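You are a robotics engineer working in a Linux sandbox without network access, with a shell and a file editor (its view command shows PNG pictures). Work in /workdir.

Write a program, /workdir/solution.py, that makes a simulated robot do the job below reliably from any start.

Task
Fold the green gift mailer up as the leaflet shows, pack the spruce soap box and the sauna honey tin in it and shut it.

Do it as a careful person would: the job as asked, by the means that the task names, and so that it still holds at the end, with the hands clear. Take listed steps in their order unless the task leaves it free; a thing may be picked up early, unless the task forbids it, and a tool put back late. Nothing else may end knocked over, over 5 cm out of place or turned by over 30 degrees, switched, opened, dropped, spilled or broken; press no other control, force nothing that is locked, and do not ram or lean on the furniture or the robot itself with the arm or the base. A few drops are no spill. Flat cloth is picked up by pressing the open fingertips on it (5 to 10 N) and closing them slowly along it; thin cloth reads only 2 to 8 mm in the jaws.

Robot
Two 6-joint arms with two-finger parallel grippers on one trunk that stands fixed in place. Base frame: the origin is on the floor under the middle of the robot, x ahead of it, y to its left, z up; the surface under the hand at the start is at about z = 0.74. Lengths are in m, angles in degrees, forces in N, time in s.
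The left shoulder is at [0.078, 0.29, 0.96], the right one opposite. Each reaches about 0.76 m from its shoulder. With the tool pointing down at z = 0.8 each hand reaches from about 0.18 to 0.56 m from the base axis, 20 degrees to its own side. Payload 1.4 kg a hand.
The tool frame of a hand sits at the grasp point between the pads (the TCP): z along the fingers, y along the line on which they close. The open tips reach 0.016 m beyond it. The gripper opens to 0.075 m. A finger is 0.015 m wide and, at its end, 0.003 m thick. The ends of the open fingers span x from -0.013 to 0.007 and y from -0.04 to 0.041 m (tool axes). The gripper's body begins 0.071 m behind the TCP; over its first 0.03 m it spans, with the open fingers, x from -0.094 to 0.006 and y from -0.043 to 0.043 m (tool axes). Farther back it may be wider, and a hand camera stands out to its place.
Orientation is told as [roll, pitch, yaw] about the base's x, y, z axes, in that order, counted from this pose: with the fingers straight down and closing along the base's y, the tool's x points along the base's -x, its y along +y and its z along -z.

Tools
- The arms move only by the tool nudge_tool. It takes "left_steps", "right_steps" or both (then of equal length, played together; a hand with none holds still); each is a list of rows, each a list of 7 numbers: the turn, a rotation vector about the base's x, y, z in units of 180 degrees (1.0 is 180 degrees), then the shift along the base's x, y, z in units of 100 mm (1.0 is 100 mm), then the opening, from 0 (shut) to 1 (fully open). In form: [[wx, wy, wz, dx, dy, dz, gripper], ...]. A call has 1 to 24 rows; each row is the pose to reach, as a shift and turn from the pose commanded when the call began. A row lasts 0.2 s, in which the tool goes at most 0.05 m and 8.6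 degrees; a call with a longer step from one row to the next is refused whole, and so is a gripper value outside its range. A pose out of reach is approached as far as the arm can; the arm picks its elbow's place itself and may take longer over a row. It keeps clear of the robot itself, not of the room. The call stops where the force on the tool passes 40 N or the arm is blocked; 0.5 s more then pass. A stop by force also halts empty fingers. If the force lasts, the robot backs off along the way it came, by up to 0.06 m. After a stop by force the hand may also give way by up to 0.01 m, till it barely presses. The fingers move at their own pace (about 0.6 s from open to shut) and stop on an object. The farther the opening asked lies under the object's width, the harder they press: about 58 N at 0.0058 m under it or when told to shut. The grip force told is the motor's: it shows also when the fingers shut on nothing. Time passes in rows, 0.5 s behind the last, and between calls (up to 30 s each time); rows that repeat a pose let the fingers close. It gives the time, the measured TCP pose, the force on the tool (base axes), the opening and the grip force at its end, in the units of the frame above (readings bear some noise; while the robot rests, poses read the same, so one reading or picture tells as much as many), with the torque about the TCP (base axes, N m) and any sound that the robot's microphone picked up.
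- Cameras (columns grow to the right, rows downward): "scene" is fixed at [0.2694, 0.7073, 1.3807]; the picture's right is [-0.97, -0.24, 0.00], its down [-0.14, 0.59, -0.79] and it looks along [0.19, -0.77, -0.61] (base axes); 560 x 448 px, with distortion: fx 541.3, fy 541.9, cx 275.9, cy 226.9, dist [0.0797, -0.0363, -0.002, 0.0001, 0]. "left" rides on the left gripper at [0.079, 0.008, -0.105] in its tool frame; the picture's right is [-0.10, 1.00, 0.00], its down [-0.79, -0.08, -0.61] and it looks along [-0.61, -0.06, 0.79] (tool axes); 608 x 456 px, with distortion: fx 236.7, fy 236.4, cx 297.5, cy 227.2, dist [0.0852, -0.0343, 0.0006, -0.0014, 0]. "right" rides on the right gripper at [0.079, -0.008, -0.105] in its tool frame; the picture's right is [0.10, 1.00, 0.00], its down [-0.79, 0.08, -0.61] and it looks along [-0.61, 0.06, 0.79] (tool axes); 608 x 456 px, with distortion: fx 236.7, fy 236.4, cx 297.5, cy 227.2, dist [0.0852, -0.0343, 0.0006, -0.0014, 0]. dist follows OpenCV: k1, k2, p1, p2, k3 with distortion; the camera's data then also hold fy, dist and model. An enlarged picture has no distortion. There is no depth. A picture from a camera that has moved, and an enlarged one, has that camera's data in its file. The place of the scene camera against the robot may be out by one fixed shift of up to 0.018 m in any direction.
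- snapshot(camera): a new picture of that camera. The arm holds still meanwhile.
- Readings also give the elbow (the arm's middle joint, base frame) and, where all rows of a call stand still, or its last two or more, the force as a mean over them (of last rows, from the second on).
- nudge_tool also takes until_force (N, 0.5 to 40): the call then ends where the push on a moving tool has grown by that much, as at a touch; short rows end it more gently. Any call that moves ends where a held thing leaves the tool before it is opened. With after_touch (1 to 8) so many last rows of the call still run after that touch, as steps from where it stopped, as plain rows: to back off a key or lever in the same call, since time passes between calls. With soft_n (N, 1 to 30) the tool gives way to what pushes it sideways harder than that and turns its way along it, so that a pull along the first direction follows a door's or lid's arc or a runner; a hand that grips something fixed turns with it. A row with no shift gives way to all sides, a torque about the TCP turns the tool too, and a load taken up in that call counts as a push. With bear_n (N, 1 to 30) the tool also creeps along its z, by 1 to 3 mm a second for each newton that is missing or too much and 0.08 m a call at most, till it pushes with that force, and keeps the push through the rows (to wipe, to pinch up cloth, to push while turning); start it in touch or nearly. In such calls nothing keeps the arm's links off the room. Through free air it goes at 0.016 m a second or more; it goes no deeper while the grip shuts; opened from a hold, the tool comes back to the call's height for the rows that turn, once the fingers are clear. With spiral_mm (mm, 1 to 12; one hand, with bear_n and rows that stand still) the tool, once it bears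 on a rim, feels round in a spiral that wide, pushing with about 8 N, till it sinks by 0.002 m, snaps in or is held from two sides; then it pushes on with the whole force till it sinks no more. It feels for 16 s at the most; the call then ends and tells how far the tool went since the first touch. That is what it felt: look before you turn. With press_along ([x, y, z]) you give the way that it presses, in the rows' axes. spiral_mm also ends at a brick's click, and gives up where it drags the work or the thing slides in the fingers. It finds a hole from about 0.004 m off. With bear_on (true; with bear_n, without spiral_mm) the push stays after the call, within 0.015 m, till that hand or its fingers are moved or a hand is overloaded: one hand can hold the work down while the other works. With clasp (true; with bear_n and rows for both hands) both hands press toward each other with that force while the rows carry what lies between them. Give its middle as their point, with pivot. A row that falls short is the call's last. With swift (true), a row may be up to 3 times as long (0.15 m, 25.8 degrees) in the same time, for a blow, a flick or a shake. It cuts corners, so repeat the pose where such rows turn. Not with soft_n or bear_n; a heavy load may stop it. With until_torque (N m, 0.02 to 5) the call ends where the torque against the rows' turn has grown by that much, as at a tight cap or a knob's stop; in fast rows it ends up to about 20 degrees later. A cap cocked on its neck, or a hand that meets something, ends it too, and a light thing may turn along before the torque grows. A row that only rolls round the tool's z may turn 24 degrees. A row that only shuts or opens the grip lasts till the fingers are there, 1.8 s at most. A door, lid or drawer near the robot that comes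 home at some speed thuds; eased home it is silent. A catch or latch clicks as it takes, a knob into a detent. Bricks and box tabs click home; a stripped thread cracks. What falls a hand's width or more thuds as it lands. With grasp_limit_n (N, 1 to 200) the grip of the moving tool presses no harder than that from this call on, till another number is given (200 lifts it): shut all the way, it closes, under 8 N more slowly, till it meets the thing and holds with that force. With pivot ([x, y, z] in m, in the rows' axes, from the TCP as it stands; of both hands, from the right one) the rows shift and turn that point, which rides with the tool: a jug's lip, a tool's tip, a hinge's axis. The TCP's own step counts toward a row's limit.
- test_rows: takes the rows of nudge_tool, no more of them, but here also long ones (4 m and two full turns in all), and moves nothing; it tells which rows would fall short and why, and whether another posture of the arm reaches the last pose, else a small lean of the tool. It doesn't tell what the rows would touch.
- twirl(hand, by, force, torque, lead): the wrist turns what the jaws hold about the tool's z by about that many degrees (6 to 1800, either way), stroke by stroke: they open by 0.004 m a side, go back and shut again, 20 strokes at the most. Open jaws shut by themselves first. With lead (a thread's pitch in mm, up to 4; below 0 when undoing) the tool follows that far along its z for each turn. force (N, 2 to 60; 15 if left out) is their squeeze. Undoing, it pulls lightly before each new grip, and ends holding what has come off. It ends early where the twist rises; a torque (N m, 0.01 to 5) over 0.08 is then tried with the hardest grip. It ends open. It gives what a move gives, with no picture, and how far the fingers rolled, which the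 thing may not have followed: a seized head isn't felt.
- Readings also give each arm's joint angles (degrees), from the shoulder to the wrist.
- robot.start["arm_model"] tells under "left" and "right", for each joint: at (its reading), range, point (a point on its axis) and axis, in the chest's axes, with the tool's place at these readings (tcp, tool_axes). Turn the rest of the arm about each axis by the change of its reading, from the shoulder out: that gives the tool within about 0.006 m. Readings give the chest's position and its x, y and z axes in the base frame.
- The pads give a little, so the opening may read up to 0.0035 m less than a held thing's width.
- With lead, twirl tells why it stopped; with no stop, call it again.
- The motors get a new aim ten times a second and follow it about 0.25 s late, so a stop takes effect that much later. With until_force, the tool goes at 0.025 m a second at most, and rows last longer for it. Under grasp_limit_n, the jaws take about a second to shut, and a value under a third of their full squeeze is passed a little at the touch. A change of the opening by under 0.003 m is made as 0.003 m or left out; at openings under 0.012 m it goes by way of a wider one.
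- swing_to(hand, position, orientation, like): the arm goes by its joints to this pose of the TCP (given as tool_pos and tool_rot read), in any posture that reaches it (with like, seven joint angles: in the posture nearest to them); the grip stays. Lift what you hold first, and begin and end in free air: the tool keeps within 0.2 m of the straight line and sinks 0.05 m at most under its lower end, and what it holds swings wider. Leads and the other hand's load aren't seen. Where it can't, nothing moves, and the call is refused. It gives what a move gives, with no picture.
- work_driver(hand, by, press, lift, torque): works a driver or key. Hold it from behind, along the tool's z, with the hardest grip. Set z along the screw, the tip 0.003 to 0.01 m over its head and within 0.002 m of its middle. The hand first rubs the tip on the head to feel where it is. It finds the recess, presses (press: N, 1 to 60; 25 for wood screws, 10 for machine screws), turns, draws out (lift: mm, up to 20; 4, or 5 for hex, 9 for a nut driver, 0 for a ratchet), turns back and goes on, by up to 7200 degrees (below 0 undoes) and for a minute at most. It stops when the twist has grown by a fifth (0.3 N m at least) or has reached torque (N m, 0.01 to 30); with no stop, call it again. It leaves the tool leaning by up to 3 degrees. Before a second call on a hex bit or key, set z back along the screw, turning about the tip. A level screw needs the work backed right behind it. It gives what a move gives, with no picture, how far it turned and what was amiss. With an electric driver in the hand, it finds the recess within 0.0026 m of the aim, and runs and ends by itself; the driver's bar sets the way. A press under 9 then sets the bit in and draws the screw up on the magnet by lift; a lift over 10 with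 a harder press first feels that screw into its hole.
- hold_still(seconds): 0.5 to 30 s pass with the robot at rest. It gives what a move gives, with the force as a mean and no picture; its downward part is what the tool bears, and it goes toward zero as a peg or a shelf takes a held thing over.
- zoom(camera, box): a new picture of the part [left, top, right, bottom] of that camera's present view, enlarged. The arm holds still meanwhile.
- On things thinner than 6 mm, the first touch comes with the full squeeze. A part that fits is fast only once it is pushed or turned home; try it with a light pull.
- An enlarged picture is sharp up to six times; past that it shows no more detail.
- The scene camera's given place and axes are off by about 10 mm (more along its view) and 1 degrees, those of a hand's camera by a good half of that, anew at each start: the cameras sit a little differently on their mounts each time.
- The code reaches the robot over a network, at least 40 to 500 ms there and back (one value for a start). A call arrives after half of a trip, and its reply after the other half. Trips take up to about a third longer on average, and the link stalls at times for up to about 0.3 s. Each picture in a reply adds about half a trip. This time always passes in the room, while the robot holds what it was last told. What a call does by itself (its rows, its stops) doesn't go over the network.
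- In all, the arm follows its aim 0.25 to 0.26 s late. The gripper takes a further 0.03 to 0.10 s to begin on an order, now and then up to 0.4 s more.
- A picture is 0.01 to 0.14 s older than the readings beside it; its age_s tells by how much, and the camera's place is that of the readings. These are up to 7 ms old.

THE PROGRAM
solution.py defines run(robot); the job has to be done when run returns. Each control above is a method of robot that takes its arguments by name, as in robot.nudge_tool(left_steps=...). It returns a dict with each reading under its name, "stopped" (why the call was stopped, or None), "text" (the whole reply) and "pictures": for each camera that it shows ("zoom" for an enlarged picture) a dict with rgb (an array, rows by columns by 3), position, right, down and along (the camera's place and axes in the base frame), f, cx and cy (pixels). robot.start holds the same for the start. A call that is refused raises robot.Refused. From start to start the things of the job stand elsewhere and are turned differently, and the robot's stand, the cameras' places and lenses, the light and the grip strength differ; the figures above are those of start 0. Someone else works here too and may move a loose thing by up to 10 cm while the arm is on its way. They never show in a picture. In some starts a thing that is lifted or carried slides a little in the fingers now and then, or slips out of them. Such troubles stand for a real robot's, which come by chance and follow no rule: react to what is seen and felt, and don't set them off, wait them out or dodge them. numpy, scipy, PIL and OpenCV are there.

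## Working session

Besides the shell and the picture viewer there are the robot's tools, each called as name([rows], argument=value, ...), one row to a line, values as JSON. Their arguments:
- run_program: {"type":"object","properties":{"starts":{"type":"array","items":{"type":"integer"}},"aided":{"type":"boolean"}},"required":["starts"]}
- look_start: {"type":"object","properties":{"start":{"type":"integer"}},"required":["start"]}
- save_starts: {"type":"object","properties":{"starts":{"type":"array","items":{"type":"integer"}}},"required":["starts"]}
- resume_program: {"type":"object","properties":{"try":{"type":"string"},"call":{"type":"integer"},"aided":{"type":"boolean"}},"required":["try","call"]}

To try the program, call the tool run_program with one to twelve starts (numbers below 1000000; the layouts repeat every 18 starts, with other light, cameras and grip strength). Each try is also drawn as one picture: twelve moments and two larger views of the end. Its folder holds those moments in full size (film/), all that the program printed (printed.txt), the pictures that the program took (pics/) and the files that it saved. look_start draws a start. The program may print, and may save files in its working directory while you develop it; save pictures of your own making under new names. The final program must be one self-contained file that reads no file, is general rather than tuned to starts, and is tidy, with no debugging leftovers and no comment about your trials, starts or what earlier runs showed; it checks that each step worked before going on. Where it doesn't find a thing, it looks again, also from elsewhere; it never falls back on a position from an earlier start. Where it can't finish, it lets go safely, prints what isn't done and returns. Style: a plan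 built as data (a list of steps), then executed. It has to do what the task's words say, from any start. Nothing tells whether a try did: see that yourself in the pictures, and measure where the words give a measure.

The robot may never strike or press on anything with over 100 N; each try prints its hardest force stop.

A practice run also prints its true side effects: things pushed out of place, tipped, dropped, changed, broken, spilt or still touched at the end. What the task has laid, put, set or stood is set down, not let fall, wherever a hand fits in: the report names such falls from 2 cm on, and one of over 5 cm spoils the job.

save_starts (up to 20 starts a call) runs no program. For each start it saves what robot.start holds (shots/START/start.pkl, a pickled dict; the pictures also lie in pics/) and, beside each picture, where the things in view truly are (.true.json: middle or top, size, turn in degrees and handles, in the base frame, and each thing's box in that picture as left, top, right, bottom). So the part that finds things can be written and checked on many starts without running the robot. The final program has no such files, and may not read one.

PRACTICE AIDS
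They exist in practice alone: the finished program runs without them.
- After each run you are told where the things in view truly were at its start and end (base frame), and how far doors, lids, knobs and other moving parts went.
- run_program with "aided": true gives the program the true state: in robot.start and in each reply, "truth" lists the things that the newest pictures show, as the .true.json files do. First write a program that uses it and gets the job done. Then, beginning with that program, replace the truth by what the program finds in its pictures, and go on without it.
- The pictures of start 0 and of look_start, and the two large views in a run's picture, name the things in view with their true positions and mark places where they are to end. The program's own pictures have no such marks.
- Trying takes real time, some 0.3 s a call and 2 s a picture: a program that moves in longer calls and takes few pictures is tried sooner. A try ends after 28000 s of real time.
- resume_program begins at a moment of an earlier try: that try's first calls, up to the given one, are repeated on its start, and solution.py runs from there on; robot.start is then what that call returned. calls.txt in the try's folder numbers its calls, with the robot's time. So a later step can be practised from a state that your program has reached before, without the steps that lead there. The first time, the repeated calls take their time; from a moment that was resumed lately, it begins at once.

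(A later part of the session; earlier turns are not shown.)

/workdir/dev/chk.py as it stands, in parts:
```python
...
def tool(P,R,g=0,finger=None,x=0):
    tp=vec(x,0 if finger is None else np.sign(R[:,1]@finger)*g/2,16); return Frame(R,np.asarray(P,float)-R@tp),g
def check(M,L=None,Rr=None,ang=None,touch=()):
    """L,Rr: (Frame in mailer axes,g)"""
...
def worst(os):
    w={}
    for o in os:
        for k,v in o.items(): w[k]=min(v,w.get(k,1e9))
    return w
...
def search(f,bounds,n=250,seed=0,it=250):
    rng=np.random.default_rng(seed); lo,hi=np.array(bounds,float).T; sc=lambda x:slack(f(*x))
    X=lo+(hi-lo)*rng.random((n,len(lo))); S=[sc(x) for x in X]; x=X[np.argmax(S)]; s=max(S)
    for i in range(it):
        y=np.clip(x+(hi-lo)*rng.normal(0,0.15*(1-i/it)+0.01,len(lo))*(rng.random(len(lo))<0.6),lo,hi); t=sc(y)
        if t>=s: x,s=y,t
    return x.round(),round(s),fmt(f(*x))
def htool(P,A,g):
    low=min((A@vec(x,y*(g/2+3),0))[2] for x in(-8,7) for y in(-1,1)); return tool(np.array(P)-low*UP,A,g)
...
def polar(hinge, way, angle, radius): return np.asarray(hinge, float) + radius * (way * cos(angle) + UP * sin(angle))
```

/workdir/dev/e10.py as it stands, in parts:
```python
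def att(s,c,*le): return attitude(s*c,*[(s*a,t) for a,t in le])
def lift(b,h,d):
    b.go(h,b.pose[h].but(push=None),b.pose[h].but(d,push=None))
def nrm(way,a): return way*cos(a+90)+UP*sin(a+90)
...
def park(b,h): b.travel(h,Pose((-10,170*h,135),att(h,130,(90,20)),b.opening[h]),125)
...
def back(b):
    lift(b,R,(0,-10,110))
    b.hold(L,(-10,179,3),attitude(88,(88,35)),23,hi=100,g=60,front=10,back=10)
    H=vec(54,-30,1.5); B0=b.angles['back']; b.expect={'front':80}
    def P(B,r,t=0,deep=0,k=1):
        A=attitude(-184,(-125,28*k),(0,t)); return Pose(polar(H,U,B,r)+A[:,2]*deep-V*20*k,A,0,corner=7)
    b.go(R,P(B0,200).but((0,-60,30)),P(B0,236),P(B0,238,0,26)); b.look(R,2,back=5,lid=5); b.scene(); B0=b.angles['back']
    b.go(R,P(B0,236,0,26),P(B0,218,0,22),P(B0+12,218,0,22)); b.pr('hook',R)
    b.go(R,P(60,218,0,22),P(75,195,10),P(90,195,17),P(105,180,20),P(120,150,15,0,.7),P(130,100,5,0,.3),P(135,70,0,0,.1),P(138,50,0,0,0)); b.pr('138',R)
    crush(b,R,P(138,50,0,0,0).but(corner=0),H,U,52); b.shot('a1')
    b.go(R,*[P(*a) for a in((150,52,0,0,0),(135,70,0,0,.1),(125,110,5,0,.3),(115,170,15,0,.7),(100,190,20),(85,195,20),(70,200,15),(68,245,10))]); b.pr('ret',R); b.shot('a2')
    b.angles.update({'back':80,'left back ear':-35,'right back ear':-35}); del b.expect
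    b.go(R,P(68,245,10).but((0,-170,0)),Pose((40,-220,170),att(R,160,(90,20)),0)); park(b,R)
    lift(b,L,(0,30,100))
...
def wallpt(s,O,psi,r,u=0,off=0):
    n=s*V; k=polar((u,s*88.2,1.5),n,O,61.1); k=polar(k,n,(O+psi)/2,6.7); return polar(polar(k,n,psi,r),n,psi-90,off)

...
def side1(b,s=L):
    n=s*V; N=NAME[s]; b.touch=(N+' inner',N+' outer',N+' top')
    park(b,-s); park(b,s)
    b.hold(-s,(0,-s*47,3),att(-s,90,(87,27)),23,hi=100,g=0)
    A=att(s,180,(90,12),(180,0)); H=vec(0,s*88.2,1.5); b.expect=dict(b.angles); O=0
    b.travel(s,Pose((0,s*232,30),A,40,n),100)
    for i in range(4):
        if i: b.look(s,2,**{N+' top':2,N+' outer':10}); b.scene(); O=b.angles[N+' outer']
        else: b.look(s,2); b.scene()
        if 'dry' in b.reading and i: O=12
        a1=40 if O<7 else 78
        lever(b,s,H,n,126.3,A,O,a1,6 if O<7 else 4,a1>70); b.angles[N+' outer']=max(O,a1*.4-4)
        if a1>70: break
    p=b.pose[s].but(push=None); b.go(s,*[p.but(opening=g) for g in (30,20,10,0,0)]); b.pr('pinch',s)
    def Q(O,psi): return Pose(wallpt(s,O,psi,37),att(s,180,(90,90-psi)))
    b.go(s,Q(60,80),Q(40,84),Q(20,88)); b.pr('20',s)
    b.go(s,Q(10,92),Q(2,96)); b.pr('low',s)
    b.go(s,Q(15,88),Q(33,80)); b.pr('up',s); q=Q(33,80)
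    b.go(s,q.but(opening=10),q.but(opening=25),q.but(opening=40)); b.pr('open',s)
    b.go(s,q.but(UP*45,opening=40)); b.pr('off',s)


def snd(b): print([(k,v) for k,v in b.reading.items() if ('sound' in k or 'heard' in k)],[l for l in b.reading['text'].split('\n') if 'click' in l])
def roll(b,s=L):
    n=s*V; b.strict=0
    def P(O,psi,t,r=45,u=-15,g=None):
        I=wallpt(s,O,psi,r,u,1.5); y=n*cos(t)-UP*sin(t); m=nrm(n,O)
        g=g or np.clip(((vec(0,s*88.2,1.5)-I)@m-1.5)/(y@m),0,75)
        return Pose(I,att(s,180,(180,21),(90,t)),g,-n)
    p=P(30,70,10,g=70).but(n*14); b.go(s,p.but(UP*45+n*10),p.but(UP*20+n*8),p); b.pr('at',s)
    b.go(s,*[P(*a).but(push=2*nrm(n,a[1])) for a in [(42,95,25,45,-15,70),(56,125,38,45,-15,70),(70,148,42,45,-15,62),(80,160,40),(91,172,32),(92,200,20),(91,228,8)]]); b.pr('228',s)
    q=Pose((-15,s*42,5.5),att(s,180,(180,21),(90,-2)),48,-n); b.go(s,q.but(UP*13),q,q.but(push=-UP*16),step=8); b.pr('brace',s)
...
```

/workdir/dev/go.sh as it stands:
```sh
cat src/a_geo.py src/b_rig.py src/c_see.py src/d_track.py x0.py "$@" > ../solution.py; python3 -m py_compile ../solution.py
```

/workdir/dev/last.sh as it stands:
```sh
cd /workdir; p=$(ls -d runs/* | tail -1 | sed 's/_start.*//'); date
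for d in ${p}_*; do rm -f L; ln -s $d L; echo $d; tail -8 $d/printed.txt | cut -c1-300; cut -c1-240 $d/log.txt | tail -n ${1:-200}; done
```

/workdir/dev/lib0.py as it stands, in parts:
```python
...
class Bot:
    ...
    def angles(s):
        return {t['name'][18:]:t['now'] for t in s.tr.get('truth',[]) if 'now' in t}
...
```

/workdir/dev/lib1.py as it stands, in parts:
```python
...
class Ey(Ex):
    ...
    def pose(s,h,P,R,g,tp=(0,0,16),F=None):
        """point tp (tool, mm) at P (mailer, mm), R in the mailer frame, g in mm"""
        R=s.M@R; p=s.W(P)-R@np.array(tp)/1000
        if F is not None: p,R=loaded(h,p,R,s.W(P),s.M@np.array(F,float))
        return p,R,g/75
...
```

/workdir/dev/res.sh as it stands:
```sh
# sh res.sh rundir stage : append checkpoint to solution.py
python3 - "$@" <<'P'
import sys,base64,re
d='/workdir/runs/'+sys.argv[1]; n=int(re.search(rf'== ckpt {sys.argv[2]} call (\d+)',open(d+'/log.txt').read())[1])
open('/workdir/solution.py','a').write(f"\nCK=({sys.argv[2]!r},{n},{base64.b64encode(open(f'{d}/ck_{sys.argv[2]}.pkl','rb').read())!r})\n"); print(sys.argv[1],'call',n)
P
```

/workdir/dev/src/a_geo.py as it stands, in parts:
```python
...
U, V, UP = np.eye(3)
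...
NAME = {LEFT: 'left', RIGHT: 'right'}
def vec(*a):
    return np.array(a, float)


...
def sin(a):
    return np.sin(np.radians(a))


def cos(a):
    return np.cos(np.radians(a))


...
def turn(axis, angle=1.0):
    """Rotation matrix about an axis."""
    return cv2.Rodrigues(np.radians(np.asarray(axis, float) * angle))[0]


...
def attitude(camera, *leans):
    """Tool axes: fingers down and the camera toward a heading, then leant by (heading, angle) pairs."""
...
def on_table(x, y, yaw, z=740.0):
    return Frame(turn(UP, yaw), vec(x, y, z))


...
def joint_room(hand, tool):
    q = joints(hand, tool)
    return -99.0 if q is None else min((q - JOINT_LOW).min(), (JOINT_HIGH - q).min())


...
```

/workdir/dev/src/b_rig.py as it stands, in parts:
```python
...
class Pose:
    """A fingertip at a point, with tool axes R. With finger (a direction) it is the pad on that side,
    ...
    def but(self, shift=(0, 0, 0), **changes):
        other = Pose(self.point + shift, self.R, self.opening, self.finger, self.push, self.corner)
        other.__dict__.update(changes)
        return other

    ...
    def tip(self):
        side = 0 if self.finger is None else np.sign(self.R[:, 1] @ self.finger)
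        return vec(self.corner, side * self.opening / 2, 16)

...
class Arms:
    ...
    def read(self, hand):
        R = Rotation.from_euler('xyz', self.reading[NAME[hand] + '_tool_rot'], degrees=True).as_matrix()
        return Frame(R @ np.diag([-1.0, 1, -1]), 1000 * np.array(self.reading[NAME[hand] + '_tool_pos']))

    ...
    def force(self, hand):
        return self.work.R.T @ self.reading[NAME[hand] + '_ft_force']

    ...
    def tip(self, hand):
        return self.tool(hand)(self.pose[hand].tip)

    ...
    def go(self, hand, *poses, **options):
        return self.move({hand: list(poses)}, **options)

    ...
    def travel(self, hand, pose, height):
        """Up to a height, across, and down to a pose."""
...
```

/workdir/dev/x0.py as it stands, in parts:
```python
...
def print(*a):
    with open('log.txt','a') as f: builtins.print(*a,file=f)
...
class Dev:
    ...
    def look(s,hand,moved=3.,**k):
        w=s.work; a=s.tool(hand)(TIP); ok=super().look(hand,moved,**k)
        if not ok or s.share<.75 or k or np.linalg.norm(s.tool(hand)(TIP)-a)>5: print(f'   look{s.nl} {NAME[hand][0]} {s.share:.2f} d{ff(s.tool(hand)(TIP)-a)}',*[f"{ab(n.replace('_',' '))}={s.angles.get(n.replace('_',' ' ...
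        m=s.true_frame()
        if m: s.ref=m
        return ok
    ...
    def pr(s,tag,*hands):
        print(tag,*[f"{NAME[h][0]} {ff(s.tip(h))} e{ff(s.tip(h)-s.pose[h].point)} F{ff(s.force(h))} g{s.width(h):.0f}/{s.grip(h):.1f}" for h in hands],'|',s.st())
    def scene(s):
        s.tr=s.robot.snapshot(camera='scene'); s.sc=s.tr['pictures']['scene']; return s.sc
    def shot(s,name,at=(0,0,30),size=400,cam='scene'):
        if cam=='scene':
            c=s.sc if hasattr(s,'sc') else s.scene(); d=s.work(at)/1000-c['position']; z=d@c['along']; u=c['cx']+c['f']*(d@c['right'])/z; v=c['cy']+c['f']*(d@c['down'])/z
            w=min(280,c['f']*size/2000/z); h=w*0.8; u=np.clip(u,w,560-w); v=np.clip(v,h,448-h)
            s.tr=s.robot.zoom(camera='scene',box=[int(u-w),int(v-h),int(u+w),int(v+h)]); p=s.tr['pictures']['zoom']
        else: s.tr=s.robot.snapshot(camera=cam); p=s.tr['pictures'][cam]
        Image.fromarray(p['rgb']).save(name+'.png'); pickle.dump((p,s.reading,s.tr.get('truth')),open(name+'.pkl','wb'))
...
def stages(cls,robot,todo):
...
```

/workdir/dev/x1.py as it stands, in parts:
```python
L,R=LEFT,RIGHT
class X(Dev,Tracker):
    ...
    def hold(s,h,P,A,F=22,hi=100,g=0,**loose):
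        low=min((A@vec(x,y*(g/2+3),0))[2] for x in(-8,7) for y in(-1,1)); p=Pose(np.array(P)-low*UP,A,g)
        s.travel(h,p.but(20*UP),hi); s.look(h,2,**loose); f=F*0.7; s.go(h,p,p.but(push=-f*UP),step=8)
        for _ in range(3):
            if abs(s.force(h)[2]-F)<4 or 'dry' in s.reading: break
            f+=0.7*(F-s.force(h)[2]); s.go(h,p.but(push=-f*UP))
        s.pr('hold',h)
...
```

```bash
cd /workdir/dev; python3 - <<'P'
s=open('e10.py').read()
i=s.index('def roll'); head=s[:i]
open('e10.py','w').write(head+'''
def away(b,h,d=100):
    p=b.pose[h].but(push=None); b.go(h,p,p.but(-p.R[:,2]*d))
def fix(b,s=L):
    b.strict=1; b.touch=('front','tuck')
    A=att(s,150,(180,10),(90,20)); H=vec(-54,50*s,1.5); p=Pose(polar(H,-U,72,50)-U*16,A,0); b.travel(s,p,125)
    for F,f in ((85,1),(97,3)): b.go(s,p.but(point=polar(H,-U,F,50)-U*5,push=U*f)); b.pr(f'F{F}',s)
    b.go(s,p,p.but(UP*80)); b.pr('off',s); park(b,s)
    away(b,-s,130); B0=b.angles['back']; H=vec(54,-35*s,1.5)
    def P(B,r=196,g=0): return Pose(polar(H,U,B,r),att(-s,90,(90,20),(0,(90-B)*.6)),g)
    b.go(-s,Pose((0,-200*s,230),att(-s,90,(90,20)),60),P(B0,250,60).but(-s*V*100),P(B0,240,60)); b.look(-s,2,back=5,lid=3,tuck=2); b.scene(); B0=b.angles['back']
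    b.go(-s,P(B0,240,60),P(B0,196,60),P(B0,196,30),P(B0),P(B0)); b.pr('pinch',-s)
    for B in (B0,80,91): b.go(-s,P(B).but(push=-polar((0,0,0),U,B,10))); b.pr(f'B{B:.0f}',-s)
    b.angles['back']=90
def roll(b,s=L):
    n=s*V; b.strict=0
    def P(O,psi,t,r=45,u=-15,g=None):
        I=wallpt(s,O,psi,r,u,1.5); y=n*cos(t)-UP*sin(t); m=nrm(n,O)
        g=g or np.clip(((vec(0,s*88.2,1.5)-I)@m-1.5)/(y@m),0,75)
        return Pose(I,att(s,180,(180,21),(90,t)),g,-n)
    p=P(30,70,10,g=70).but(n*14); b.travel(s,p.but(UP*20+n*8),130); b.look(s,5,left_outer=8,left_top=15); b.scene(); b.go(s,p); b.pr('at',s)
    b.go(s,*[P(*a).but(push=2*nrm(n,a[1])) for a in [(42,95,25,45,-15,70),(56,125,38,45,-15,70),(70,148,42,45,-15,62)]]); b.pr('148',s)
    for a in [(80,160,40),(91,172,32),(92,200,20),(91,230,10),(90,255,3)]:
        b.go(s,P(*a).but(push=2*nrm(n,a[1]))); b.pr(f'r{a[1]}',s)
    q=Pose((-15,s*85,16),att(s,180,(180,21)),0); b.go(s,q.but(opening=14),q,q); b.pr('squeeze',s,-s); snd(b)
    b.go(s,q.but(opening=35)); b.pr('open',s); b.go(s,q.but(UP*90,opening=35)); b.pr('up',s); b.shot('a7')
def run(robot): stages(X,robot,[begin,first,second,over,back,earsL,earsR,side1,fix,roll])
''')
P
sh go.sh x1.py e10.py; python3 dry.py 365 -130 -17 8| grep -i "fix\|roll"; sh res.sh 036_start13 side1
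```

```text
fix:818 cR:right back ear=17 hh=22
fix:819 cL:front=14 cR:right back ear=17 hh=22
fix:820 cR:right back ear=17 hh=23
fix:820>park:737 cR:right back ear=17
fix:821>away:815 cR:right back ear=17
fix:823 jR=1
fix:824 jR=6 cR:tuck=7
fix:825 cR:tuck=7
roll:834 cL:left front ear=2
roll:836 cL:left front ear=-1
roll:837 cL:left front ear=-1
roll:838 cL:left front ear=-1
036_start13 call 128
```

```bash
cd /workdir/dev; sed -i 's/def snd.*//; s/^def away/def snd(b): print([(k,v) for k,v in b.reading.items() if ("sound" in k or "heard" in k)],[l for l in b.reading["text"].splitlines() if "click" in l])\ndef away/; s/att(-s,90,(90,20),(0,(90-B)\*.6))/att(-s,90,(90,25),(0,(90-B)*.4))/' e10.py; sh go.sh x1.py e10.py; python3 dry.py 365 -130 -17 8| grep -i "fix"; sh res.sh 036_start13 side1
```

```text
fix:819 cR:right back ear=17 hh=22
fix:820 cL:front=14 cR:right back ear=17 hh=22
fix:821 cR:right back ear=17 hh=23
fix:821>park:737 cR:right back ear=17
fix:822>away:816 cR:right back ear=17
fix:824 jR=5
fix:825 jR=13 cR:tuck=6
fix:826 cR:tuck=6
036_start13 call 128
```

resume_program(try="036_start13", call=128, aided=true)

```text
start 13: the program ran to its end; ended at 188 s after 9 calls; force stops 0; side effects: none; picture: runs/039_start13/film.png
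truly, at the start (base frame, m): green gift mailer middle [0.351, -0.133, 0.741], turned -106.0 degrees; spruce soap box middle [0.27, 0.183, 0.753], turned -91.0 degrees; green gift mailer inside top [0.355, -0.134, 0.743], turned -106.0 degrees; sauna honey tin middle [0.363, 0.175, 0.753], turned -101.0 degrees; green gift mailer front wall middle [0.27, -0.11, 0.741], turned to 0.0 degrees (shut 90.0, open 0.0); green gift mailer left front ear middle [0.3, -0.006, 0.741], turned to -0.0 degrees (shut 90.0, open 0.0); green gift mailer left outer wall middle [0.383, -0.018, 0.741], turned to -0.0 degrees (shut 90.0, open 0.0); green gift mailer back wall middle [0.432, -0.156, 0.741], turned to -0.0 degrees (shut 90.0, open 0.0); green gift mailer right front ear middle [0.241, -0.215, 0.741], turned to -0.0 degrees (shut 90.0, open 0.0); green gift mailer right outer wall middle [0.318, -0.247, 0.741], turned to -0.0 degrees (shut 90.0, open 0.0); green gift mailer left wall top middle [0.392, 0.014, 0.741], turned to 0.0 degrees (shut 90.0, open 0.0); green gift mailer left back ear middle [0.46, -0.051, 0.741], turned to 0.0 degrees (shut 90.0, open 0.0); small order tray middle [0.315, 0.179, 0.745], turned -95.0 degrees; green gift mailer right wall top middle [0.309, -0.28, 0.741], turned to 0.0 degrees (shut 90.0, open 0.0); green gift mailer right back ear middle [0.401, -0.26, 0.741], turned to 0.0 degrees (shut 90.0, open 0.0); green gift mailer left inner wall middle [0.401, 0.046, 0.741], turned to 0.0 degrees (shut 90.0, open 0.0)
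truly, at the end (base frame, m): green gift mailer middle [0.368, -0.128, 0.741], turned -108.0 degrees; spruce soap box middle [0.27, 0.183, 0.753], turned -91.0 degrees; green gift mailer inside top [0.372, -0.129, 0.743], turned -108.0 degrees; sauna honey tin middle [0.363, 0.175, 0.753], turned -101.0 degrees; green gift mailer left inner wall middle [0.421, 0.033, 0.785], turned to 6.3 degrees (shut 90.0, open 0.0); green gift mailer left wall top middle [0.414, 0.015, 0.758], turned to 35.5 degrees (shut 90.0, open 0.0); green gift mailer left front ear middle [0.364, -0.03, 0.773], turned to 73.0 degrees (shut 90.0, open 0.0); green gift mailer left lid wing middle [0.497, -0.066, 0.844], turned to 0.0 degrees (shut 90.0, open 0.0); green gift mailer left back ear middle [0.442, -0.051, 0.777], turned to 62.4 degrees (shut 90.0, open 0.0); green gift mailer left outer wall middle [0.405, -0.016, 0.748], turned to 12.9 degrees (shut 90.0, open 0.0); green gift mailer right lid wing middle [0.435, -0.254, 0.844], turned to 0.4 degrees (shut 90.0, open 0.0); green gift mailer tuck flap middle [0.499, -0.171, 0.915], turned to 0.9 degrees (shut 90.0, open 0.0); green gift mailer front wall middle [0.314, -0.11, 0.772], turned to 84.8 degrees (shut 90.0, open 0.0); green gift mailer lid middle [0.466, -0.16, 0.844], turned to -1.4 degrees (shut 90.0, open 0.0); small order tray middle [0.315, 0.179, 0.745], turned -95.0 degrees; green gift mailer back wall middle [0.431, -0.149, 0.769], turned to 65.0 degrees (shut 90.0, open 0.0)
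truly, parts that move: green gift mailer front wall turns from 90 (shut) to 0 (open) degrees: 0 at the start, 0 to 92.7 on the way, 84.8 at the end; green gift mailer left front ear turns from 90 (shut) to 0 (open) degrees: -0 at the start, -0 to 74.8 on the way, 73 at the end; green gift mailer left outer wall turns from 90 (shut) to 0 (open) degrees: -0 at the start, -0 to 22.7 on the way, 12.9 at the end; green gift mailer back wall turns from 90 (shut) to 0 (open) degrees: -0 at the start, -0 to 65 on the way, 65 at the end; green gift mailer right front ear turns from 90 (shut) to 0 (open) degrees: -0 at the start, -0 to 74.3 on the way, 74.3 at the end; green gift mailer right outer wall turns from 90 (shut) to 0 (open) degrees: -0 at the start, -0 to -0 on the way, 0 at the end; green gift mailer left wall top turns from 90 (shut) to 0 (open) degrees: 0 at the start, 0 to 35.9 on the way, 35.5 at the end; green gift mailer left back ear turns from 90 (shut) to 0 (open) degrees: 0 at the start, 0 to 62.4 on the way, 62.4 at the end
```

```bash
cd /workdir/dev; sh last.sh
```

```text
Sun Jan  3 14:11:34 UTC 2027
runs/039_start13
F85 l -63,50,55 e0,0,3 F-4,0,1 g0/44.1 | B=65 F=88 lbe=62 lfe=74 li=6 lo=18 lt=36 rbe=63 rfe=74
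F97 l -57,52,55 e-4,2,3 F-9,-0,2 g0/43.4 | B=65 F=93 lbe=62 lfe=73 lt=36 rbe=63 rfe=74
off l -84,45,131 e2,-5,2 F-1,1,-1 g0/43.7 | B=65 F=85 lbe=62 lfe=73 lo=13 rbe=63 rfe=74
   ! None ['row 7 (row 7: joint 4 at its end (1 is at the shoulder); short by 0.006 m and 1.0 degrees)']
TROUBLE cut
```

```bash
cd /workdir/dev; cat > s6.py <<'P'
exec(open('chk.py').read())
M=on_table(365,-130,-17)
for h in (-1,1):
  for r,v in ((196,50),(122,110)):
    for c in (90,-90):
      for t in (20,35,50,65):
        o=[]
        for B in (62,78,92):
            A=turn(V,90-B)@att(h,c,(90,t)); P=polar((54,h*v,1.5),U,B,r)
            o.append(min(joint_room(h,M@tool(P-A[:,2]*d,A,0)[0]) for d in (0,45)))
        print(NAME[h],r,c,t,np.round(o))
P
python3 s6.py
```

```text
right 196 90 20 [-99.  -4.  20.]
right 196 90 35 [-99.   6.  28.]
right 196 90 50 [-25.  14.  35.]
right 196 90 65 [-9. 18. 23.]
right 196 -90 20 [-99.   3.   8.]
right 196 -90 35 [-19.  12.  13.]
right 196 -90 50 [-6. 18. 18.]
right 196 -90 65 [ 2. 21. 20.]
right 122 90 20 [-19.  14.  34.]
right 122 90 35 [-9. 18. 38.]
right 122 90 50 [-5. 19. 27.]
right 122 90 65 [-5. 12.  7.]
right 122 -90 20 [-9. 17. 20.]
right 122 -90 35 [-2. 21. 28.]
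right 122 -90 50 [ 2. 22. 36.]
right 122 -90 65 [ 3. 19. 24.]
left 196 90 20 [-99. -99. -99.]
left 196 90 35 [-99. -99. -99.]
left 196 90 50 [-99. -99.  23.]
left 196 90 65 [-99. -99.  25.]
left 196 -90 20 [-99. -99.  -7.]
left 196 -90 35 [-99. -99.   9.]
left 196 -90 50 [-99. -99.   9.]
left 196 -90 65 [-99. -99.   4.]
left 122 90 20 [-99. -99.  10.]
left 122 90 35 [-99. -99.  23.]
left 122 90 50 [-99. -99.  32.]
left 122 90 65 [-99. -99.  23.]
left 122 -90 20 [-99. -99.  14.]
left 122 -90 35 [-99. -99.  17.]
left 122 -90 50 [-99. -99.  20.]
left 122 -90 65 [-99.   4.  20.]
```

```bash
cd /workdir/dev; python3 - <<'P'
s=open('e10.py').read()
i=s.index('    away(b,-s,130)'); j=s.index('def roll')
s=s[:i]+'''    away(b,-s,130); B0=b.angles['back']; H=vec(54,-110*s,1.5); A=att(-s,90,(90,42))
    def P(B,g=0,d=0): return Pose(polar(H,U,B,122)-A[:,2]*d,A,g)
    b.go(-s,Pose((0,-200*s,170),A,70),P(B0,70,70)); b.look(-s,2,back=5,lid=3); b.scene(); B0=b.angles['back']
    b.go(-s,P(B0,70,50),P(B0,70),P(B0+8,50),P(85,25),P(90),P(90)); b.pr('pinch',-s)
    b.go(-s,P(91).but(push=vec(0,3*s,-9))); b.pr(f'B',-s)
    b.angles['back']=90
'''+s[j:]
s=s.replace("b.touch=('front','tuck')","b.touch=('front','tuck','right wing','lid')")
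open('e10.py','w').write(s)
P
sh go.sh x1.py e10.py; python3 dry.py 365 -130 -17 8| grep -i "fix\|roll"; sh res.sh 036_start13 side1
```

```text
fix:819 cR:right back ear=17 hh=22
fix:820 cL:front=14 cR:right back ear=17 hh=22
fix:821 cR:right back ear=17 hh=23
fix:821>park:737 cR:right back ear=17
fix:822>away:816 cR:right back ear=17
fix:825 cR:right wing=9
fix:826 cR:right wing=16
roll:834 cR:right wing=16
roll:835 cL:left front ear=2 cR:right wing=16
roll:837 cL:left front ear=-1 cR:right wing=16
roll:838 cL:left front ear=-1 cR:right wing=16
roll:839 cL:left front ear=-1 cR:right wing=16
036_start13 call 128
```

resume_program(try="036_start13", call=128, aided=true)

```text
start 13: the program ran to its end; ended at 212 s after 25 calls; force stops 0; side effects: gift box right dust is still touched; picture: runs/040_start13/film.png
truly, at the start (base frame, m): green gift mailer middle [0.351, -0.133, 0.741], turned -106.0 degrees; spruce soap box middle [0.27, 0.183, 0.753], turned -91.0 degrees; green gift mailer inside top [0.355, -0.134, 0.743], turned -106.0 degrees; sauna honey tin middle [0.363, 0.175, 0.753], turned -101.0 degrees; green gift mailer front wall middle [0.27, -0.11, 0.741], turned to 0.0 degrees (shut 90.0, open 0.0); green gift mailer left front ear middle [0.3, -0.006, 0.741], turned to -0.0 degrees (shut 90.0, open 0.0); green gift mailer left outer wall middle [0.383, -0.018, 0.741], turned to -0.0 degrees (shut 90.0, open 0.0); green gift mailer back wall middle [0.432, -0.156, 0.741], turned to -0.0 degrees (shut 90.0, open 0.0); green gift mailer right front ear middle [0.241, -0.215, 0.741], turned to -0.0 degrees (shut 90.0, open 0.0); green gift mailer right outer wall middle [0.318, -0.247, 0.741], turned to -0.0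 degrees (shut 90.0, open 0.0); green gift mailer left wall top middle [0.392, 0.014, 0.741], turned to 0.0 degrees (shut 90.0, open 0.0); green gift mailer left back ear middle [0.46, -0.051, 0.741], turned to 0.0 degrees (shut 90.0, open 0.0); small order tray middle [0.315, 0.179, 0.745], turned -95.0 degrees; green gift mailer right wall top middle [0.309, -0.28, 0.741], turned to 0.0 degrees (shut 90.0, open 0.0); green gift mailer right back ear middle [0.401, -0.26, 0.741], turned to 0.0 degrees (shut 90.0, open 0.0); green gift mailer left inner wall middle [0.401, 0.046, 0.741], turned to 0.0 degrees (shut 90.0, open 0.0)
truly, at the end (base frame, m): green gift mailer middle [0.376, -0.14, 0.743], turned -100.0 degrees; spruce soap box middle [0.27, 0.183, 0.753], turned -91.0 degrees; green gift mailer inside top [0.38, -0.141, 0.744], turned -100.0 degrees; sauna honey tin middle [0.363, 0.175, 0.753], turned -101.0 degrees; green gift mailer right lid wing middle [0.41, -0.249, 0.854], turned to 9.1 degrees (shut 90.0, open 0.0); green gift mailer left inner wall middle [0.402, 0.004, 0.801], turned to 1.0 degrees (shut 90.0, open 0.0); green gift mailer left lid wing middle [0.45, -0.054, 0.857], turned to -1.0 degrees (shut 90.0, open 0.0); green gift mailer left front ear middle [0.358, -0.045, 0.775], turned to 74.9 degrees (shut 90.0, open 0.0); green gift mailer left back ear middle [0.429, -0.053, 0.775], turned to 62.5 degrees (shut 90.0, open 0.0); green gift mailer left wall top middle [0.402, 0.003, 0.768], turned to 66.7 degrees (shut 90.0, open 0.0); green gift mailer left outer wall middle [0.397, -0.025, 0.754], turned to 19.5 degrees (shut 90.0, open 0.0); green gift mailer right back ear middle [0.394, -0.241, 0.773], turned to 62.9 degrees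 (shut 90.0, open 0.0); green gift mailer lid middle [0.431, -0.152, 0.855], turned to 13.5 degrees (shut 90.0, open 0.0); green gift mailer tuck flap middle [0.424, -0.151, 0.934], turned to -1.4 degrees (shut 90.0, open 0.0); green gift mailer right front ear middle [0.325, -0.224, 0.773], turned to 74.1 degrees (shut 90.0, open 0.0); green gift mailer front wall middle [0.319, -0.13, 0.773], turned to 83.6 degrees (shut 90.0, open 0.0)
truly, parts that move: green gift mailer front wall turns from 90 (shut) to 0 (open) degrees: 0 at the start, 0 to 92.7 on the way, 83.6 at the end; green gift mailer left front ear turns from 90 (shut) to 0 (open) degrees: -0 at the start, -0 to 79.6 on the way, 74.9 at the end; green gift mailer left outer wall turns from 90 (shut) to 0 (open) degrees: -0 at the start, -0 to 25.8 on the way, 19.5 at the end; green gift mailer back wall turns from 90 (shut) to 0 (open) degrees: -0 at the start, -0 to 65 on the way, 65 at the end; green gift mailer right front ear turns from 90 (shut) to 0 (open) degrees: -0 at the start, -0 to 74.3 on the way, 74.1 at the end; green gift mailer right outer wall turns from 90 (shut) to 0 (open) degrees: -0 at the start, -0 to 1.6 on the way, 0.3 at the end; green gift mailer left wall top turns from 90 (shut) to 0 (open) degrees: 0 at the start, 0 to 120 on the way, 66.7 at the end; green gift mailer left back ear turns from 90 (shut) to 0 (open) degrees: 0 at the start, 0 to 76.9 on the way, 62.5 at the end
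```

```bash
cd /workdir/dev; sh last.sh
```

```text
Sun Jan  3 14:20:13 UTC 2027
runs/040_start13
F85 l -63,50,55 e0,0,3 F-4,0,1 g0/44.1 | B=65 F=88 lbe=62 lfe=74 li=6 lo=18 lt=36 rbe=63 rfe=74
F97 l -57,52,55 e-4,2,3 F-9,-0,2 g0/43.4 | B=65 F=93 lbe=62 lfe=73 lt=36 rbe=63 rfe=74
off l -84,45,131 e2,-5,2 F-1,1,-1 g0/43.7 | B=65 F=85 lbe=62 lfe=73 lo=13 rbe=63 rfe=74
   look21 r 0.95 d4,2,2 B=65 L=-0 | lbe=62 lfe=73 li=6 lo=13 lt=36 rbe=63
pinch r 59,-108,126 e5,2,3 F4,-1,3 g2/60.0 | lbe=62 lfe=73 li=6 lo=14 lt=35 L=6 rbe=63 rfe=74 ro=2 M2,7,3 y-1 t2
B r 61,-108,124 e9,2,1 F2,-4,16 g2/59.7 | lbe=62 lfe=73 li=6 lo=14 lt=35 L=11 rbe=63 rfe=74 M2,7,3 y-1 t1
== ckpt fix call 139 t=191.2
   look22 l 0.70 d5,-5,-1 lo=15 lt=44 | lbe=62 lfe=73 li=6 lo=14 lt=35 L=14 rbe=63 rfe=74 rw=2 M-2,5,3 y1 t1
at l -18,177,78 e-3,0,-1 F1,1,1 g70/0.2 | lbe=62 lfe=73 li=6 lo=14 lt=35 L=14 rbe=63 rfe=74 rw=2 M0,0,3 y1 t1
148 l -22,82,75 e-7,13,-15 F-2,9,7 g63/1.9 | F=84 lbe=62 lfe=73 li=7 lo=26 lt=67 L=18 rbe=63 rfe=74 rw=7 M-6,-9,1 y5 t0
   ! stopped in row 1 (left hand): the held thing left the tool; the commanded pose is now the  []
r160 l -23,70,64 e-8,17,-20 F-1,2,3 g58/0.1 | F=84 lbe=63 lfe=73 li=9 lo=15 lt=113 L=16 rbe=63 rfe=74 rw=11 M1,-16,1 y9 t0
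r172 l -20,53,66 e-5,15,-10 F-7,12,8 g58/0.0 | F=84 lbe=77 lfe=74 li=8 lo=22 lt=114 L=15 rbe=63 rfe=74 rw=14 M10,-22,1 y12 t0
r200 l -16,54,45 e-1,16,-8 F-6,7,6 g54/0.1 | F=84 lbe=69 lfe=75 li=9 lo=12 lt=117 lw=-2 L=16 rbe=63 rfe=74 rw=14 M14,-24,1 y11 t1
r230 l -17,67,28 e-2,17,-4 F-2,4,4 g40/1.0 | F=86 lbe=62 lfe=59 li=9 lt=120 lw=-5 L=14 rbe=63 rfe=74 rw=14 M14,-23,1 y12 t0
r255 l -17,88,23 e-2,20,3 F-6,7,13 g22/5.4 | F=85 lbe=62 lfe=45 lt=116 lw=-3 L=14 rbe=63 rfe=74 rw=14 T=-2 M13,-22,1 y11 t0
squeeze l -17,114,23 e-2,29,7 F-5,9,15 g6/10.1 r 74,-121,125 e22,-11,2 F2,-7,5 g2/59.9 | lbe=62 lfe=58 li=-4 lt=104 L=15 rbe=63 rfe=74 rw=13 T=-3 M12,-22,1 y10 t0
[] []
open l -16,100,18 e-1,15,2 F-2,3,3 g35/0.6 | F=84 lbe=62 lfe=80 li=4 lt=109 L=13 rbe=63 rfe=74 rw=12 T=-4 M12,-21,0 y9 t0
up l -10,86,105 e5,1,-1 F-0,1,-2 g34/0.1 | F=84 lbe=62 lfe=75 lo=20 lt=68 L=14 rbe=63 rfe=74 rw=9 M13,-14,2 y7 t1
== ckpt roll call 153 t=212.0
```

```bash
cd /workdir; for d in runs/033_start2 runs/034_start13; do echo $d; cut -c1-170 $d/log.txt | head -60; done; ls runs | grep -v start13 | tr '\n' ' '
```

```text
runs/033_start2
runs/034_start13
   look1 r 0.89 d-354,126,-734 |  M-10,-3,0 y-3 t0
   look3 r 0.90 d5,-1,-2 | 
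== ckpt begin call 5 t=3.0
   look5 r 0.92 d-6,4,2 | 
hold r 80,-28,4 e-2,-3,-3 F2,-0,25 g0/45.8 | 
   look6 l 0.96 d-4,6,1 | 
push0 8.0 -3.0 l -112,61,3 e2,5,6 F-11,2,6 g41/4.7 | 
arc l -48,66,132 e1,10,-1 F-7,4,0 g40/1.9 | B=48 F=7 lo=2 ro=3 M20,2,41 y-1 t48
down l -123,56,30 e-1,-0,0 F-1,1,1 g66/0.1 | B=13 lo=3 ro=3 M3,1,13 y-1 t13
== ckpt first call 16 t=20.4
a25 l -101,61,50 e-7,7,-0 F-2,-3,-1 g67/1.8 | B=17 lo=3 ro=3 M4,1,16 y-1 t17
a40 l -82,62,88 e-12,9,1 F-7,2,2 g67/1.7 | B=31 F=2 lo=3 ro=4 M10,2,29 y-1 t32
a55 l -52,66,118 e-14,13,2 F-9,6,4 g40/2.3 | B=44 F=5 lo=4 ro=5 M21,4,38 y-3 t44
a72 l 8,58,143 e2,5,5 F-7,4,2 g40/1.3 | B=67 F=8 lbe=-2 lo=3 ro=2 M39,3,51 y-3 t67
pinch l 2,57,140 e-5,4,2 F2,-2,7 g2/59.6 | B=61 F=17 lbe=-2 lo=3 ro=2 M34,2,49 y-2 t61
low l -46,56,44 e8,0,8 F-3,3,17 g2/60.1 | B=26 F=87 M12,6,0 y0 t0
   look7 r 0.83 d-8,-12,-2 F=89 B=29 L=-3 | B=26 F=87 M12,6,0 y0 t0
== ckpt second call 25 t=29.4
hold r 21,-105,3 e-3,0,-1 F-2,-2,20 g59/0.0 | B=26 F=87
over l -17,61,35 e-2,1,1 F-6,2,3 g30/1.0 | B=26 F=134 M4,1,0 y-2 t0
c150 l -15,62,30 e-5,2,1 F-5,-0,11 g30/0.8 | B=26 F=139 lfe=-8 rfe=-8 M4,1,0 y-2 t0
c156 l -12,63,23 e-4,3,-2 F-2,-1,24 g30/1.1 | B=26 F=147 lfe=-27 rfe=-27 M4,1,0 y-2 t0
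c160 l -7,63,13 e-1,3,-8 F-4,-2,23 g30/0.8 | B=26 F=161 lfe=-77 rfe=-77 M4,1,0 y-2 t0
off l -62,59,95 e1,-1,-1 F1,-0,-2 g50/0.1 | B=26 F=84 lfe=-36 rfe=-36 M4,1,0 y-2 t0
== ckpt over call 37 t=45.4
   look9 l 0.94 d-7,-2,2 F=86 B=28 | lfe=-36 rfe=-36 M4,1,1 y-2 t0
hold l -14,181,3 e-4,2,-4 F-1,1,19 g60/0.1 | lfe=-36 rfe=-36
   look10 r 0.94 d-3,4,-0 B=26 L=-1 | B=26 F=84 lfe=-36
hook r 234,-41,116 e3,1,-1 F7,1,0 g0/45.7 | B=33 F=84 lfe=-36
138 r 7,-29,42 e-10,1,7 F-3,0,14 g0/45.6 | B=138 F=84 lbe=-2 lfe=-36 rbe=-2
c150 r 4,-29,35 e-5,1,6 F5,-1,24 g0/46.6 | B=145 F=84 lbe=-14 lfe=-36 rbe=-14
c156 r 0,-30,28 e-7,-0,4 F4,-2,34 g0/46.1 | B=149 F=84 lbe=-24 lfe=-36 rbe=-24
ret r 147,-49,228 e1,1,-1 F-3,-1,-1 g0/45.9 | B=79 F=84 lbe=-11 lfe=-36
== ckpt back call 57 t=73.9
   look11 r 0.89 d4,-4,0 F=87 B=78 L=0 | B=79 F=84 rbe=-11 rfe=-36
hold r -2,-34,4 e-2,-4,-1 F0,-2,23 g50/0.0 | B=79 F=84 rbe=-11 rfe=-36
   look12 l 0.94 d1,3,-1 F=88 B=77 lfe=-35 | B=79 F=84 lfe=-36 rbe=-11 rfe=-36
at l -103,118,9 e-5,0,-1 F0,0,2 g0/40.0 | B=79 F=84 lfe=-36 rbe=-11 rfe=-36
E l -26,59,11 e-3,-3,1 F4,-1,-2 g0/40.5 | B=79 F=81 lbe=-11 lfe=144 rbe=-11 rfe=-36
out l -41,174,90 e0,-1,-1 F0,0,-1 g0/40.8 | B=79 F=81 lfe=73 rbe=-11 rfe=-36
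   look13 l 0.87 d0,-4,2 F=88 B=80 lbe=-10 | B=79 F=81 lbe=-11 rbe=-11 rfe=-36
at l 114,123,10 e-2,-0,-0 F-5,0,2 g0/40.7 | B=79 F=81 lbe=-11 rbe=-11 rfe=-36
E l 26,59,15 e4,-3,5 F-1,1,1 g0/41.4 | B=78 F=80 lbe=18 lfe=73 rbe=-11 rfe=-36
out l 8,186,76 e2,0,-1 F3,-1,-1 g0/41.1 | B=74 F=80 lbe=14 lfe=73 rbe=-11 rfe=-36
== ckpt earsL call 73 t=99.8
   look14 l 0.73 d3,1,-2 | B=74 F=80 lbe=14 lfe=73 rfe=-36
hold l -2,32,2 e-2,2,-3 F-2,2,17 g50/0.1 | B=74 F=80 lbe=14 lfe=73
   look15 r 0.69 d2,-1,-1 F=88 B=74 rfe=-33 | B=74 F=80 lbe=14 lfe=73 rfe=-36
at r -104,-116,11 e-6,2,1 F-0,-2,2 g0/45.7 | B=74 F=80 lbe=14 lfe=73 rfe=-36
E r -26,-59,12 e-4,3,2 F3,-1,-1 g0/46.1 | B=74 F=80 lbe=14 lfe=73 rbe=-11 rfe=144
out r -35,-175,90 e6,-1,-1 F-0,1,-1 g0/46.5 | B=74 F=80 lbe=14 lfe=73 rfe=72
   look16 r 0.95 d-1,1,2 F=88 B=77 rbe=-10 | B=74 F=80 lbe=14 lfe=73 rbe=-11
at r 112,-124,9 e-4,-0,-1 F-3,-0,1 g0/46.0 | B=74 F=80 lbe=14 lfe=73 rbe=-11
E r 18,-59,9 e-4,3,-1 F-2,-2,2 g0/45.9 | B=39 F=79 lbe=14 lfe=73 rbe=95 rfe=84
out r 10,-188,77 e4,-3,-1 F-1,0,-2 g0/45.5 | B=55 F=79 lbe=14 lfe=73 rbe=46 rfe=72
== ckpt earsR call 95 t=133.5
   look17 r 0.42 d0,0,0 | B=55 F=79 lfe=73 rbe=46 rfe=72
hold r -3,-49,5 e-3,-2,-1 F-2,-2,26 g0/46.0 | B=55 F=79 lfe=73 rbe=46 rfe=72
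push0 8.0 -3.0 l -0,208,1 e-0,-7,4 F-5,12,4 g41/5.1 | B=55 F=79 lbe=14 lfe=73 rbe=46 rfe=72
arc l -3,176,68 e-3,-19,1 F0,0,-2 g40/0.1 | B=55 F=79 lbe=14 lfe=73 lt=7 rbe=46 rfe=72
002_start17 005_start17 006_start17 007_start17 008_start17 009_start17 011_start12 020_start11 021_start11 021_start17 022_start11 023_start11 025_start2 033_start2 cut: runs/033_start2/log.txt: No such file or directory
```

```bash
cd /workdir/dev; cat > s7.py <<'P'
exec(open('chk.py').read())
M=on_table(362,-130,-17)
base={'back':92,'lid':0,'left back ear':-42,'right back ear':-42}
for uh,vh in ((28,-105),(20,-150),(0,-179)):
  def f(ch,ah,th,c,a,t,v):
    H=htool((uh,vh,3),attitude(ch,(ah,th)),60); os=[]
    for F,e in ((30,0),(90,0),(135,0),(155,-50),(175,-88)):
        P=polar((-54,v,1.5),-U,F,50)+polar((0,0,0),-U,F-90,2)
        os.append(check(M,tool(P,attitude(c,(a,t)),0,None),H,{**base,'front':F,'left front ear':e,'right front ear':e},('front',)))
    return worst(os)
  print(uh,vh,search(f,[(-220,-60),(-200,-60),(0,40),(60,180),(60,200),(0,30),(0,55)],n=150,it=350))
P
python3 s7.py
```

```text
28 -105 (array([-190.,  -99.,   40.,   72.,   81.,   27.,   38.]), -8, 'cL:front=16 cR:right wing=2 cL:left wing=5')
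20 -150 (array([ -60., -108.,   39.,   91.,  141.,   26.,   43.]), 9, 'pL=31 cL:front=21 jR=10 cR:right inner=23 cR:right front ear=19 cL:left front ear=19')
0 -179 (array([-185.,  -78.,   29.,   93.,  176.,   18.,   43.]), 14, 'pL=29 cL:front=24 cR:table=25 cR:right front ear=24')
```

```bash
cd /workdir/dev; cat > s7.py <<'P'
exec(open('chk.py').read())
M=on_table(362,-130,-17)
base={'back':92,'lid':0,'left back ear':-42,'right back ear':-42}
H=htool((10,-168,3),attitude(-88,(-95,35)),60)
for v in (-20,20):
  def f(c,a,t):
    os=[]
    for F,e in ((30,0),(90,0),(135,0),(155,-50),(175,-88)):
        P=polar((-54,v,1.5),-U,F,50)+polar((0,0,0),-U,F-90,2)
        os.append(check(M,tool(P,attitude(c,(a,t)),0,None),H,{**base,'front':F,'left front ear':e,'right front ear':e},('front',)))
    return worst(os)
  print(v,search(f,[(60,180),(60,200),(0,35)],n=60,it=150))
P
python3 s7.py
```

```text
-20 (array([90., 81., 14.]), -5, 'jL=5 cL:front=20 jR=30 cR:right wing=5 hh=34 cL:lid=22 cL:right wing=7')
20 (array([80., 60.,  2.]), -5, 'jL=5 pL=35 cL:front=22 jR=30 cR:right wing=5 cL:lid=10')
```

```bash
cd /workdir/dev; sed -i 's/(10,-168,3),attitude(-88,(-95,35))/(-12,-176,3),attitude(-88,(-105,35))/; s/n=60,it=150/n=100,it=250/' s7.py; python3 s7.py
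```

```text
-20 (array([ 97., 142.,  18.]), 12, 'pL=29 cL:front=22 jR=19 cR:right wing=25 hh=31 cL:right wing=29 cL:right front ear=22')
20 (array([100., 174.,  18.]), 14, 'pL=33 cL:front=24 jR=19 cR:right wing=25 cL:lid=31 cL:right front ear=24')
```

```bash
cd /workdir/dev; python3 - <<'P'
s=open('e10.py').read()
def part(a,b): return s[s.index('def '+a):s.index('def '+b)]
new=part('att','crush')+'''
def away(b,h,d=100):
    p=b.pose[h].but(push=None); b.go(h,p,p.but(-p.R[:,2]*d))
def snd(b): print([(k,v) for k,v in b.reading.items() if ("sound" in k or "heard" in k)],[l for l in b.reading["text"].splitlines() if "click" in l])
def park(b,h): b.travel(h,Pose((-10,170*h,135),att(h,130,(90,20)),b.opening[h]),125)
def crush(b,h,p,H,way,r):
    f=8
    for a in (150,156,161,166,171,174,174,174):
        b.go(h,p.but(point=polar(H,way,a,r)-2*nrm(way,a),push=f*(nrm(way,a)-UP)/2),step=6); b.pr(f'c{a}',h); f+=np.clip((30-b.force(h)[2])*.6,-3,7)
        if b.tip(h)[2]<9: break
def back(b):
    b.touch=('front','back','tuck','lid'); b.strict=1
    p=b.pose[L]; b.go(L,p.but(opening=12),p.but(opening=25)); b.go(L,p.but((-12,0,10),opening=50),p.but((-20,0,60),opening=50)); b.angles['front']=44
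    b.hold(L,(-10,179,3),attitude(88,(88,35)),23,hi=100,g=60,front=10,back=10)
    H=vec(54,-30,1.5); B0=b.angles['back']; b.expect={'front':40}
    def P(B,r,t=0,deep=0,k=1):
        A=attitude(-184,(-125,28*k),(0,t)); return Pose(polar(H,U,B,r)+A[:,2]*deep-V*20*k,A,0,corner=7)
    b.go(R,P(B0,200).but((0,-60,30)),P(B0,236),P(B0,238,0,26)); b.look(R,2,back=5,lid=5); b.scene(); B0=b.angles['back']
    b.go(R,P(B0,236,0,26),P(B0,218,0,22),P(B0+12,218,0,22)); b.pr('hook',R)
    b.go(R,P(60,218,0,22),P(75,195,10),P(90,195,17),P(105,180,20),P(120,150,15,0,.7),P(130,100,5,0,.3),P(135,70,0,0,.1),P(138,50,0,0,0)); b.pr('138',R)
    crush(b,R,P(138,50,0,0,0).but(corner=0),H,U,52); b.shot('a1')
    b.go(R,*[P(*a) for a in((150,52,0,0,0),(135,70,0,0,.1),(125,110,5,0,.3),(115,170,15,0,.7),(100,190,20),(85,195,20),(75,245,10))]); b.pr('ret',R)
    b.angles.update({'back':90,'left back ear':-42,'right back ear':-42}); del b.expect
    b.go(R,P(75,245,10).but((0,-170,0)),Pose((40,-220,170),att(R,130,(90,20)),0))
def over(b):
    b.hold(R,(-12,-176,3),attitude(-88,(-105,35)),23,hi=100,g=60,front=10,back=10); b.scene(); away(b,L,110)
    H=vec(-54,-18,1.5); F0=b.angles['front']; A=attitude(98,(150,20)); p=Pose(polar(H,-U,F0,60)+(-18,0,-15),A,0); p.point[2]=max(p.point[2],4)
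    b.travel(L,p.but(UP*25),100); b.look(L,2,front=5); b.scene(); b.go(L,p); b.pr('at',L)
    b.go(L,*[p.but(point=polar(H,-U,a,50)-3*nrm(-U,a),push=3*nrm(-U,a)) for a in (F0,F0+15,65,80,95,110,125,140)]); b.pr('over',L)
    crush(b,L,p,H,-U,52)
    b.go(L,*[p.but(point=polar(H,-U,a,50)-3*nrm(-U,a)) for a in (160,145,130,110,90,75)],p.but(point=polar(H,-U,75,50)-A[:,2]*60)); b.pr('off',L)
    b.angles.update({'front':90,'left front ear':-42,'right front ear':-42})
    away(b,R,110); park(b,L); park(b,R); b.shot('a2')
'''+part('brace','away').replace('lift(b,R,(0,-10,110))','away(b,R,115)').replace('a1=40 if O<7 else 78','a1=40 if O<7 else 74')+part('roll','run').replace("b.look(s,5,left_outer=8,left_top=15)","b.look(s,2,left_outer=8,left_top=15)")+'''def run(robot): stages(X,robot,[begin,first,second,back,over,earsL,earsR,side1,roll])
'''
open('e11.py','w').write(new)
P
sh go.sh x1.py e11.py; python3 dry.py 362 -130 -17 | grep -i "back:\|over:"; sh res.sh 034_start13 second
```

```text
over:759 pL=12
034_start13 call 25
```

resume_program(try="034_start13", call=25, aided=true)

```text
start 13: the program ran to its end; ended at 107 s after 55 calls; force stops 0; side effects: gift box is still touched; gift box front is still touched; picture: runs/041_start13/film.png
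truly, at the start (base frame, m): green gift mailer middle [0.351, -0.133, 0.741], turned -106.0 degrees; spruce soap box middle [0.27, 0.183, 0.753], turned -91.0 degrees; green gift mailer inside top [0.355, -0.134, 0.743], turned -106.0 degrees; sauna honey tin middle [0.363, 0.175, 0.753], turned -101.0 degrees; green gift mailer front wall middle [0.27, -0.11, 0.741], turned to 0.0 degrees (shut 90.0, open 0.0); green gift mailer left front ear middle [0.3, -0.006, 0.741], turned to -0.0 degrees (shut 90.0, open 0.0); green gift mailer left outer wall middle [0.383, -0.018, 0.741], turned to -0.0 degrees (shut 90.0, open 0.0); green gift mailer back wall middle [0.432, -0.156, 0.741], turned to -0.0 degrees (shut 90.0, open 0.0); green gift mailer right front ear middle [0.241, -0.215, 0.741], turned to -0.0 degrees (shut 90.0, open 0.0); green gift mailer right outer wall middle [0.318, -0.247, 0.741], turned to -0.0 degrees (shut 90.0, open 0.0); green gift mailer left wall top middle [0.392, 0.014, 0.741], turned to 0.0 degrees (shut 90.0, open 0.0); green gift mailer left back ear middle [0.46, -0.051, 0.741], turned to 0.0 degrees (shut 90.0, open 0.0); small order tray middle [0.315, 0.179, 0.745], turned -95.0 degrees; green gift mailer right wall top middle [0.309, -0.28, 0.741], turned to 0.0 degrees (shut 90.0, open 0.0); green gift mailer right back ear middle [0.401, -0.26, 0.741], turned to 0.0 degrees (shut 90.0, open 0.0); green gift mailer left inner wall middle [0.401, 0.046, 0.741], turned to 0.0 degrees (shut 90.0, open 0.0)
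truly, at the end (base frame, m): green gift mailer middle [0.423, -0.145, 0.741], turned -117.0 degrees; spruce soap box middle [0.27, 0.183, 0.753], turned -91.0 degrees; green gift mailer inside top [0.427, -0.147, 0.743], turned -117.0 degrees; sauna honey tin middle [0.363, 0.175, 0.753], turned -101.0 degrees; green gift mailer left back ear middle [0.534, -0.087, 0.769], turned to -40.5 degrees (shut 90.0, open 0.0); green gift mailer front wall middle [0.348, -0.107, 0.741], turned to 0.0 degrees (shut 90.0, open 0.0); green gift mailer left lid wing middle [0.524, -0.085, 0.855], turned to 0.0 degrees (shut 90.0, open 0.0); green gift mailer right front ear middle [0.3, -0.204, 0.741], turned to 0.0 degrees (shut 90.0, open 0.0); green gift mailer right outer wall middle [0.369, -0.251, 0.742], turned to 0.8 degrees (shut 90.0, open 0.0); green gift mailer left wall top middle [0.493, -0.009, 0.742], turned to 0.0 degrees (shut 90.0, open 0.0); green gift mailer left outer wall middle [0.478, -0.04, 0.742], turned to 0.6 degrees (shut 90.0, open 0.0); green gift mailer left inner wall middle [0.509, 0.02, 0.743], turned to 0.5 degrees (shut 90.0, open 0.0); green gift mailer back wall middle [0.473, -0.171, 0.772], turned to 85.7 degrees (shut 90.0, open 0.0); green gift mailer right wall top middle [0.353, -0.281, 0.742], turned to 0.2 degrees (shut 90.0, open 0.0); green gift mailer right back ear middle [0.44, -0.27, 0.769], turned to -40.6 degrees (shut 90.0, open 0.0); green gift mailer lid middle [0.478, -0.174, 0.855], turned to 0.5 degrees (shut 90.0, open 0.0)
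truly, parts that move: green gift mailer front wall turns from 90 (shut) to 0 (open) degrees: 0 at the start, 0 to 98.6 on the way, 0 at the end; green gift mailer left front ear turns from 90 (shut) to 0 (open) degrees: -0 at the start, -0 to -0 on the way, 0 at the end; green gift mailer left outer wall turns from 90 (shut) to 0 (open) degrees: -0 at the start, -0 to 3.9 on the way, 0.6 at the end; green gift mailer back wall turns from 90 (shut) to 0 (open) degrees: -0 at the start, -0 to 163.5 on the way, 85.7 at the end; green gift mailer right front ear turns from 90 (shut) to 0 (open) degrees: -0 at the start, -0 to -0 on the way, 0 at the end; green gift mailer right outer wall turns from 90 (shut) to 0 (open) degrees: -0 at the start, -1.1 to 4.6 on the way, 0.8 at the end; green gift mailer left wall top turns from 90 (shut) to 0 (open) degrees: 0 at the start, -0.3 to 0 on the way, 0 at the end; green gift mailer left back ear turns from 90 (shut) to 0 (open) degrees: 0 at the start, -78.8 to 0 on the way, -40.5 at the end
```

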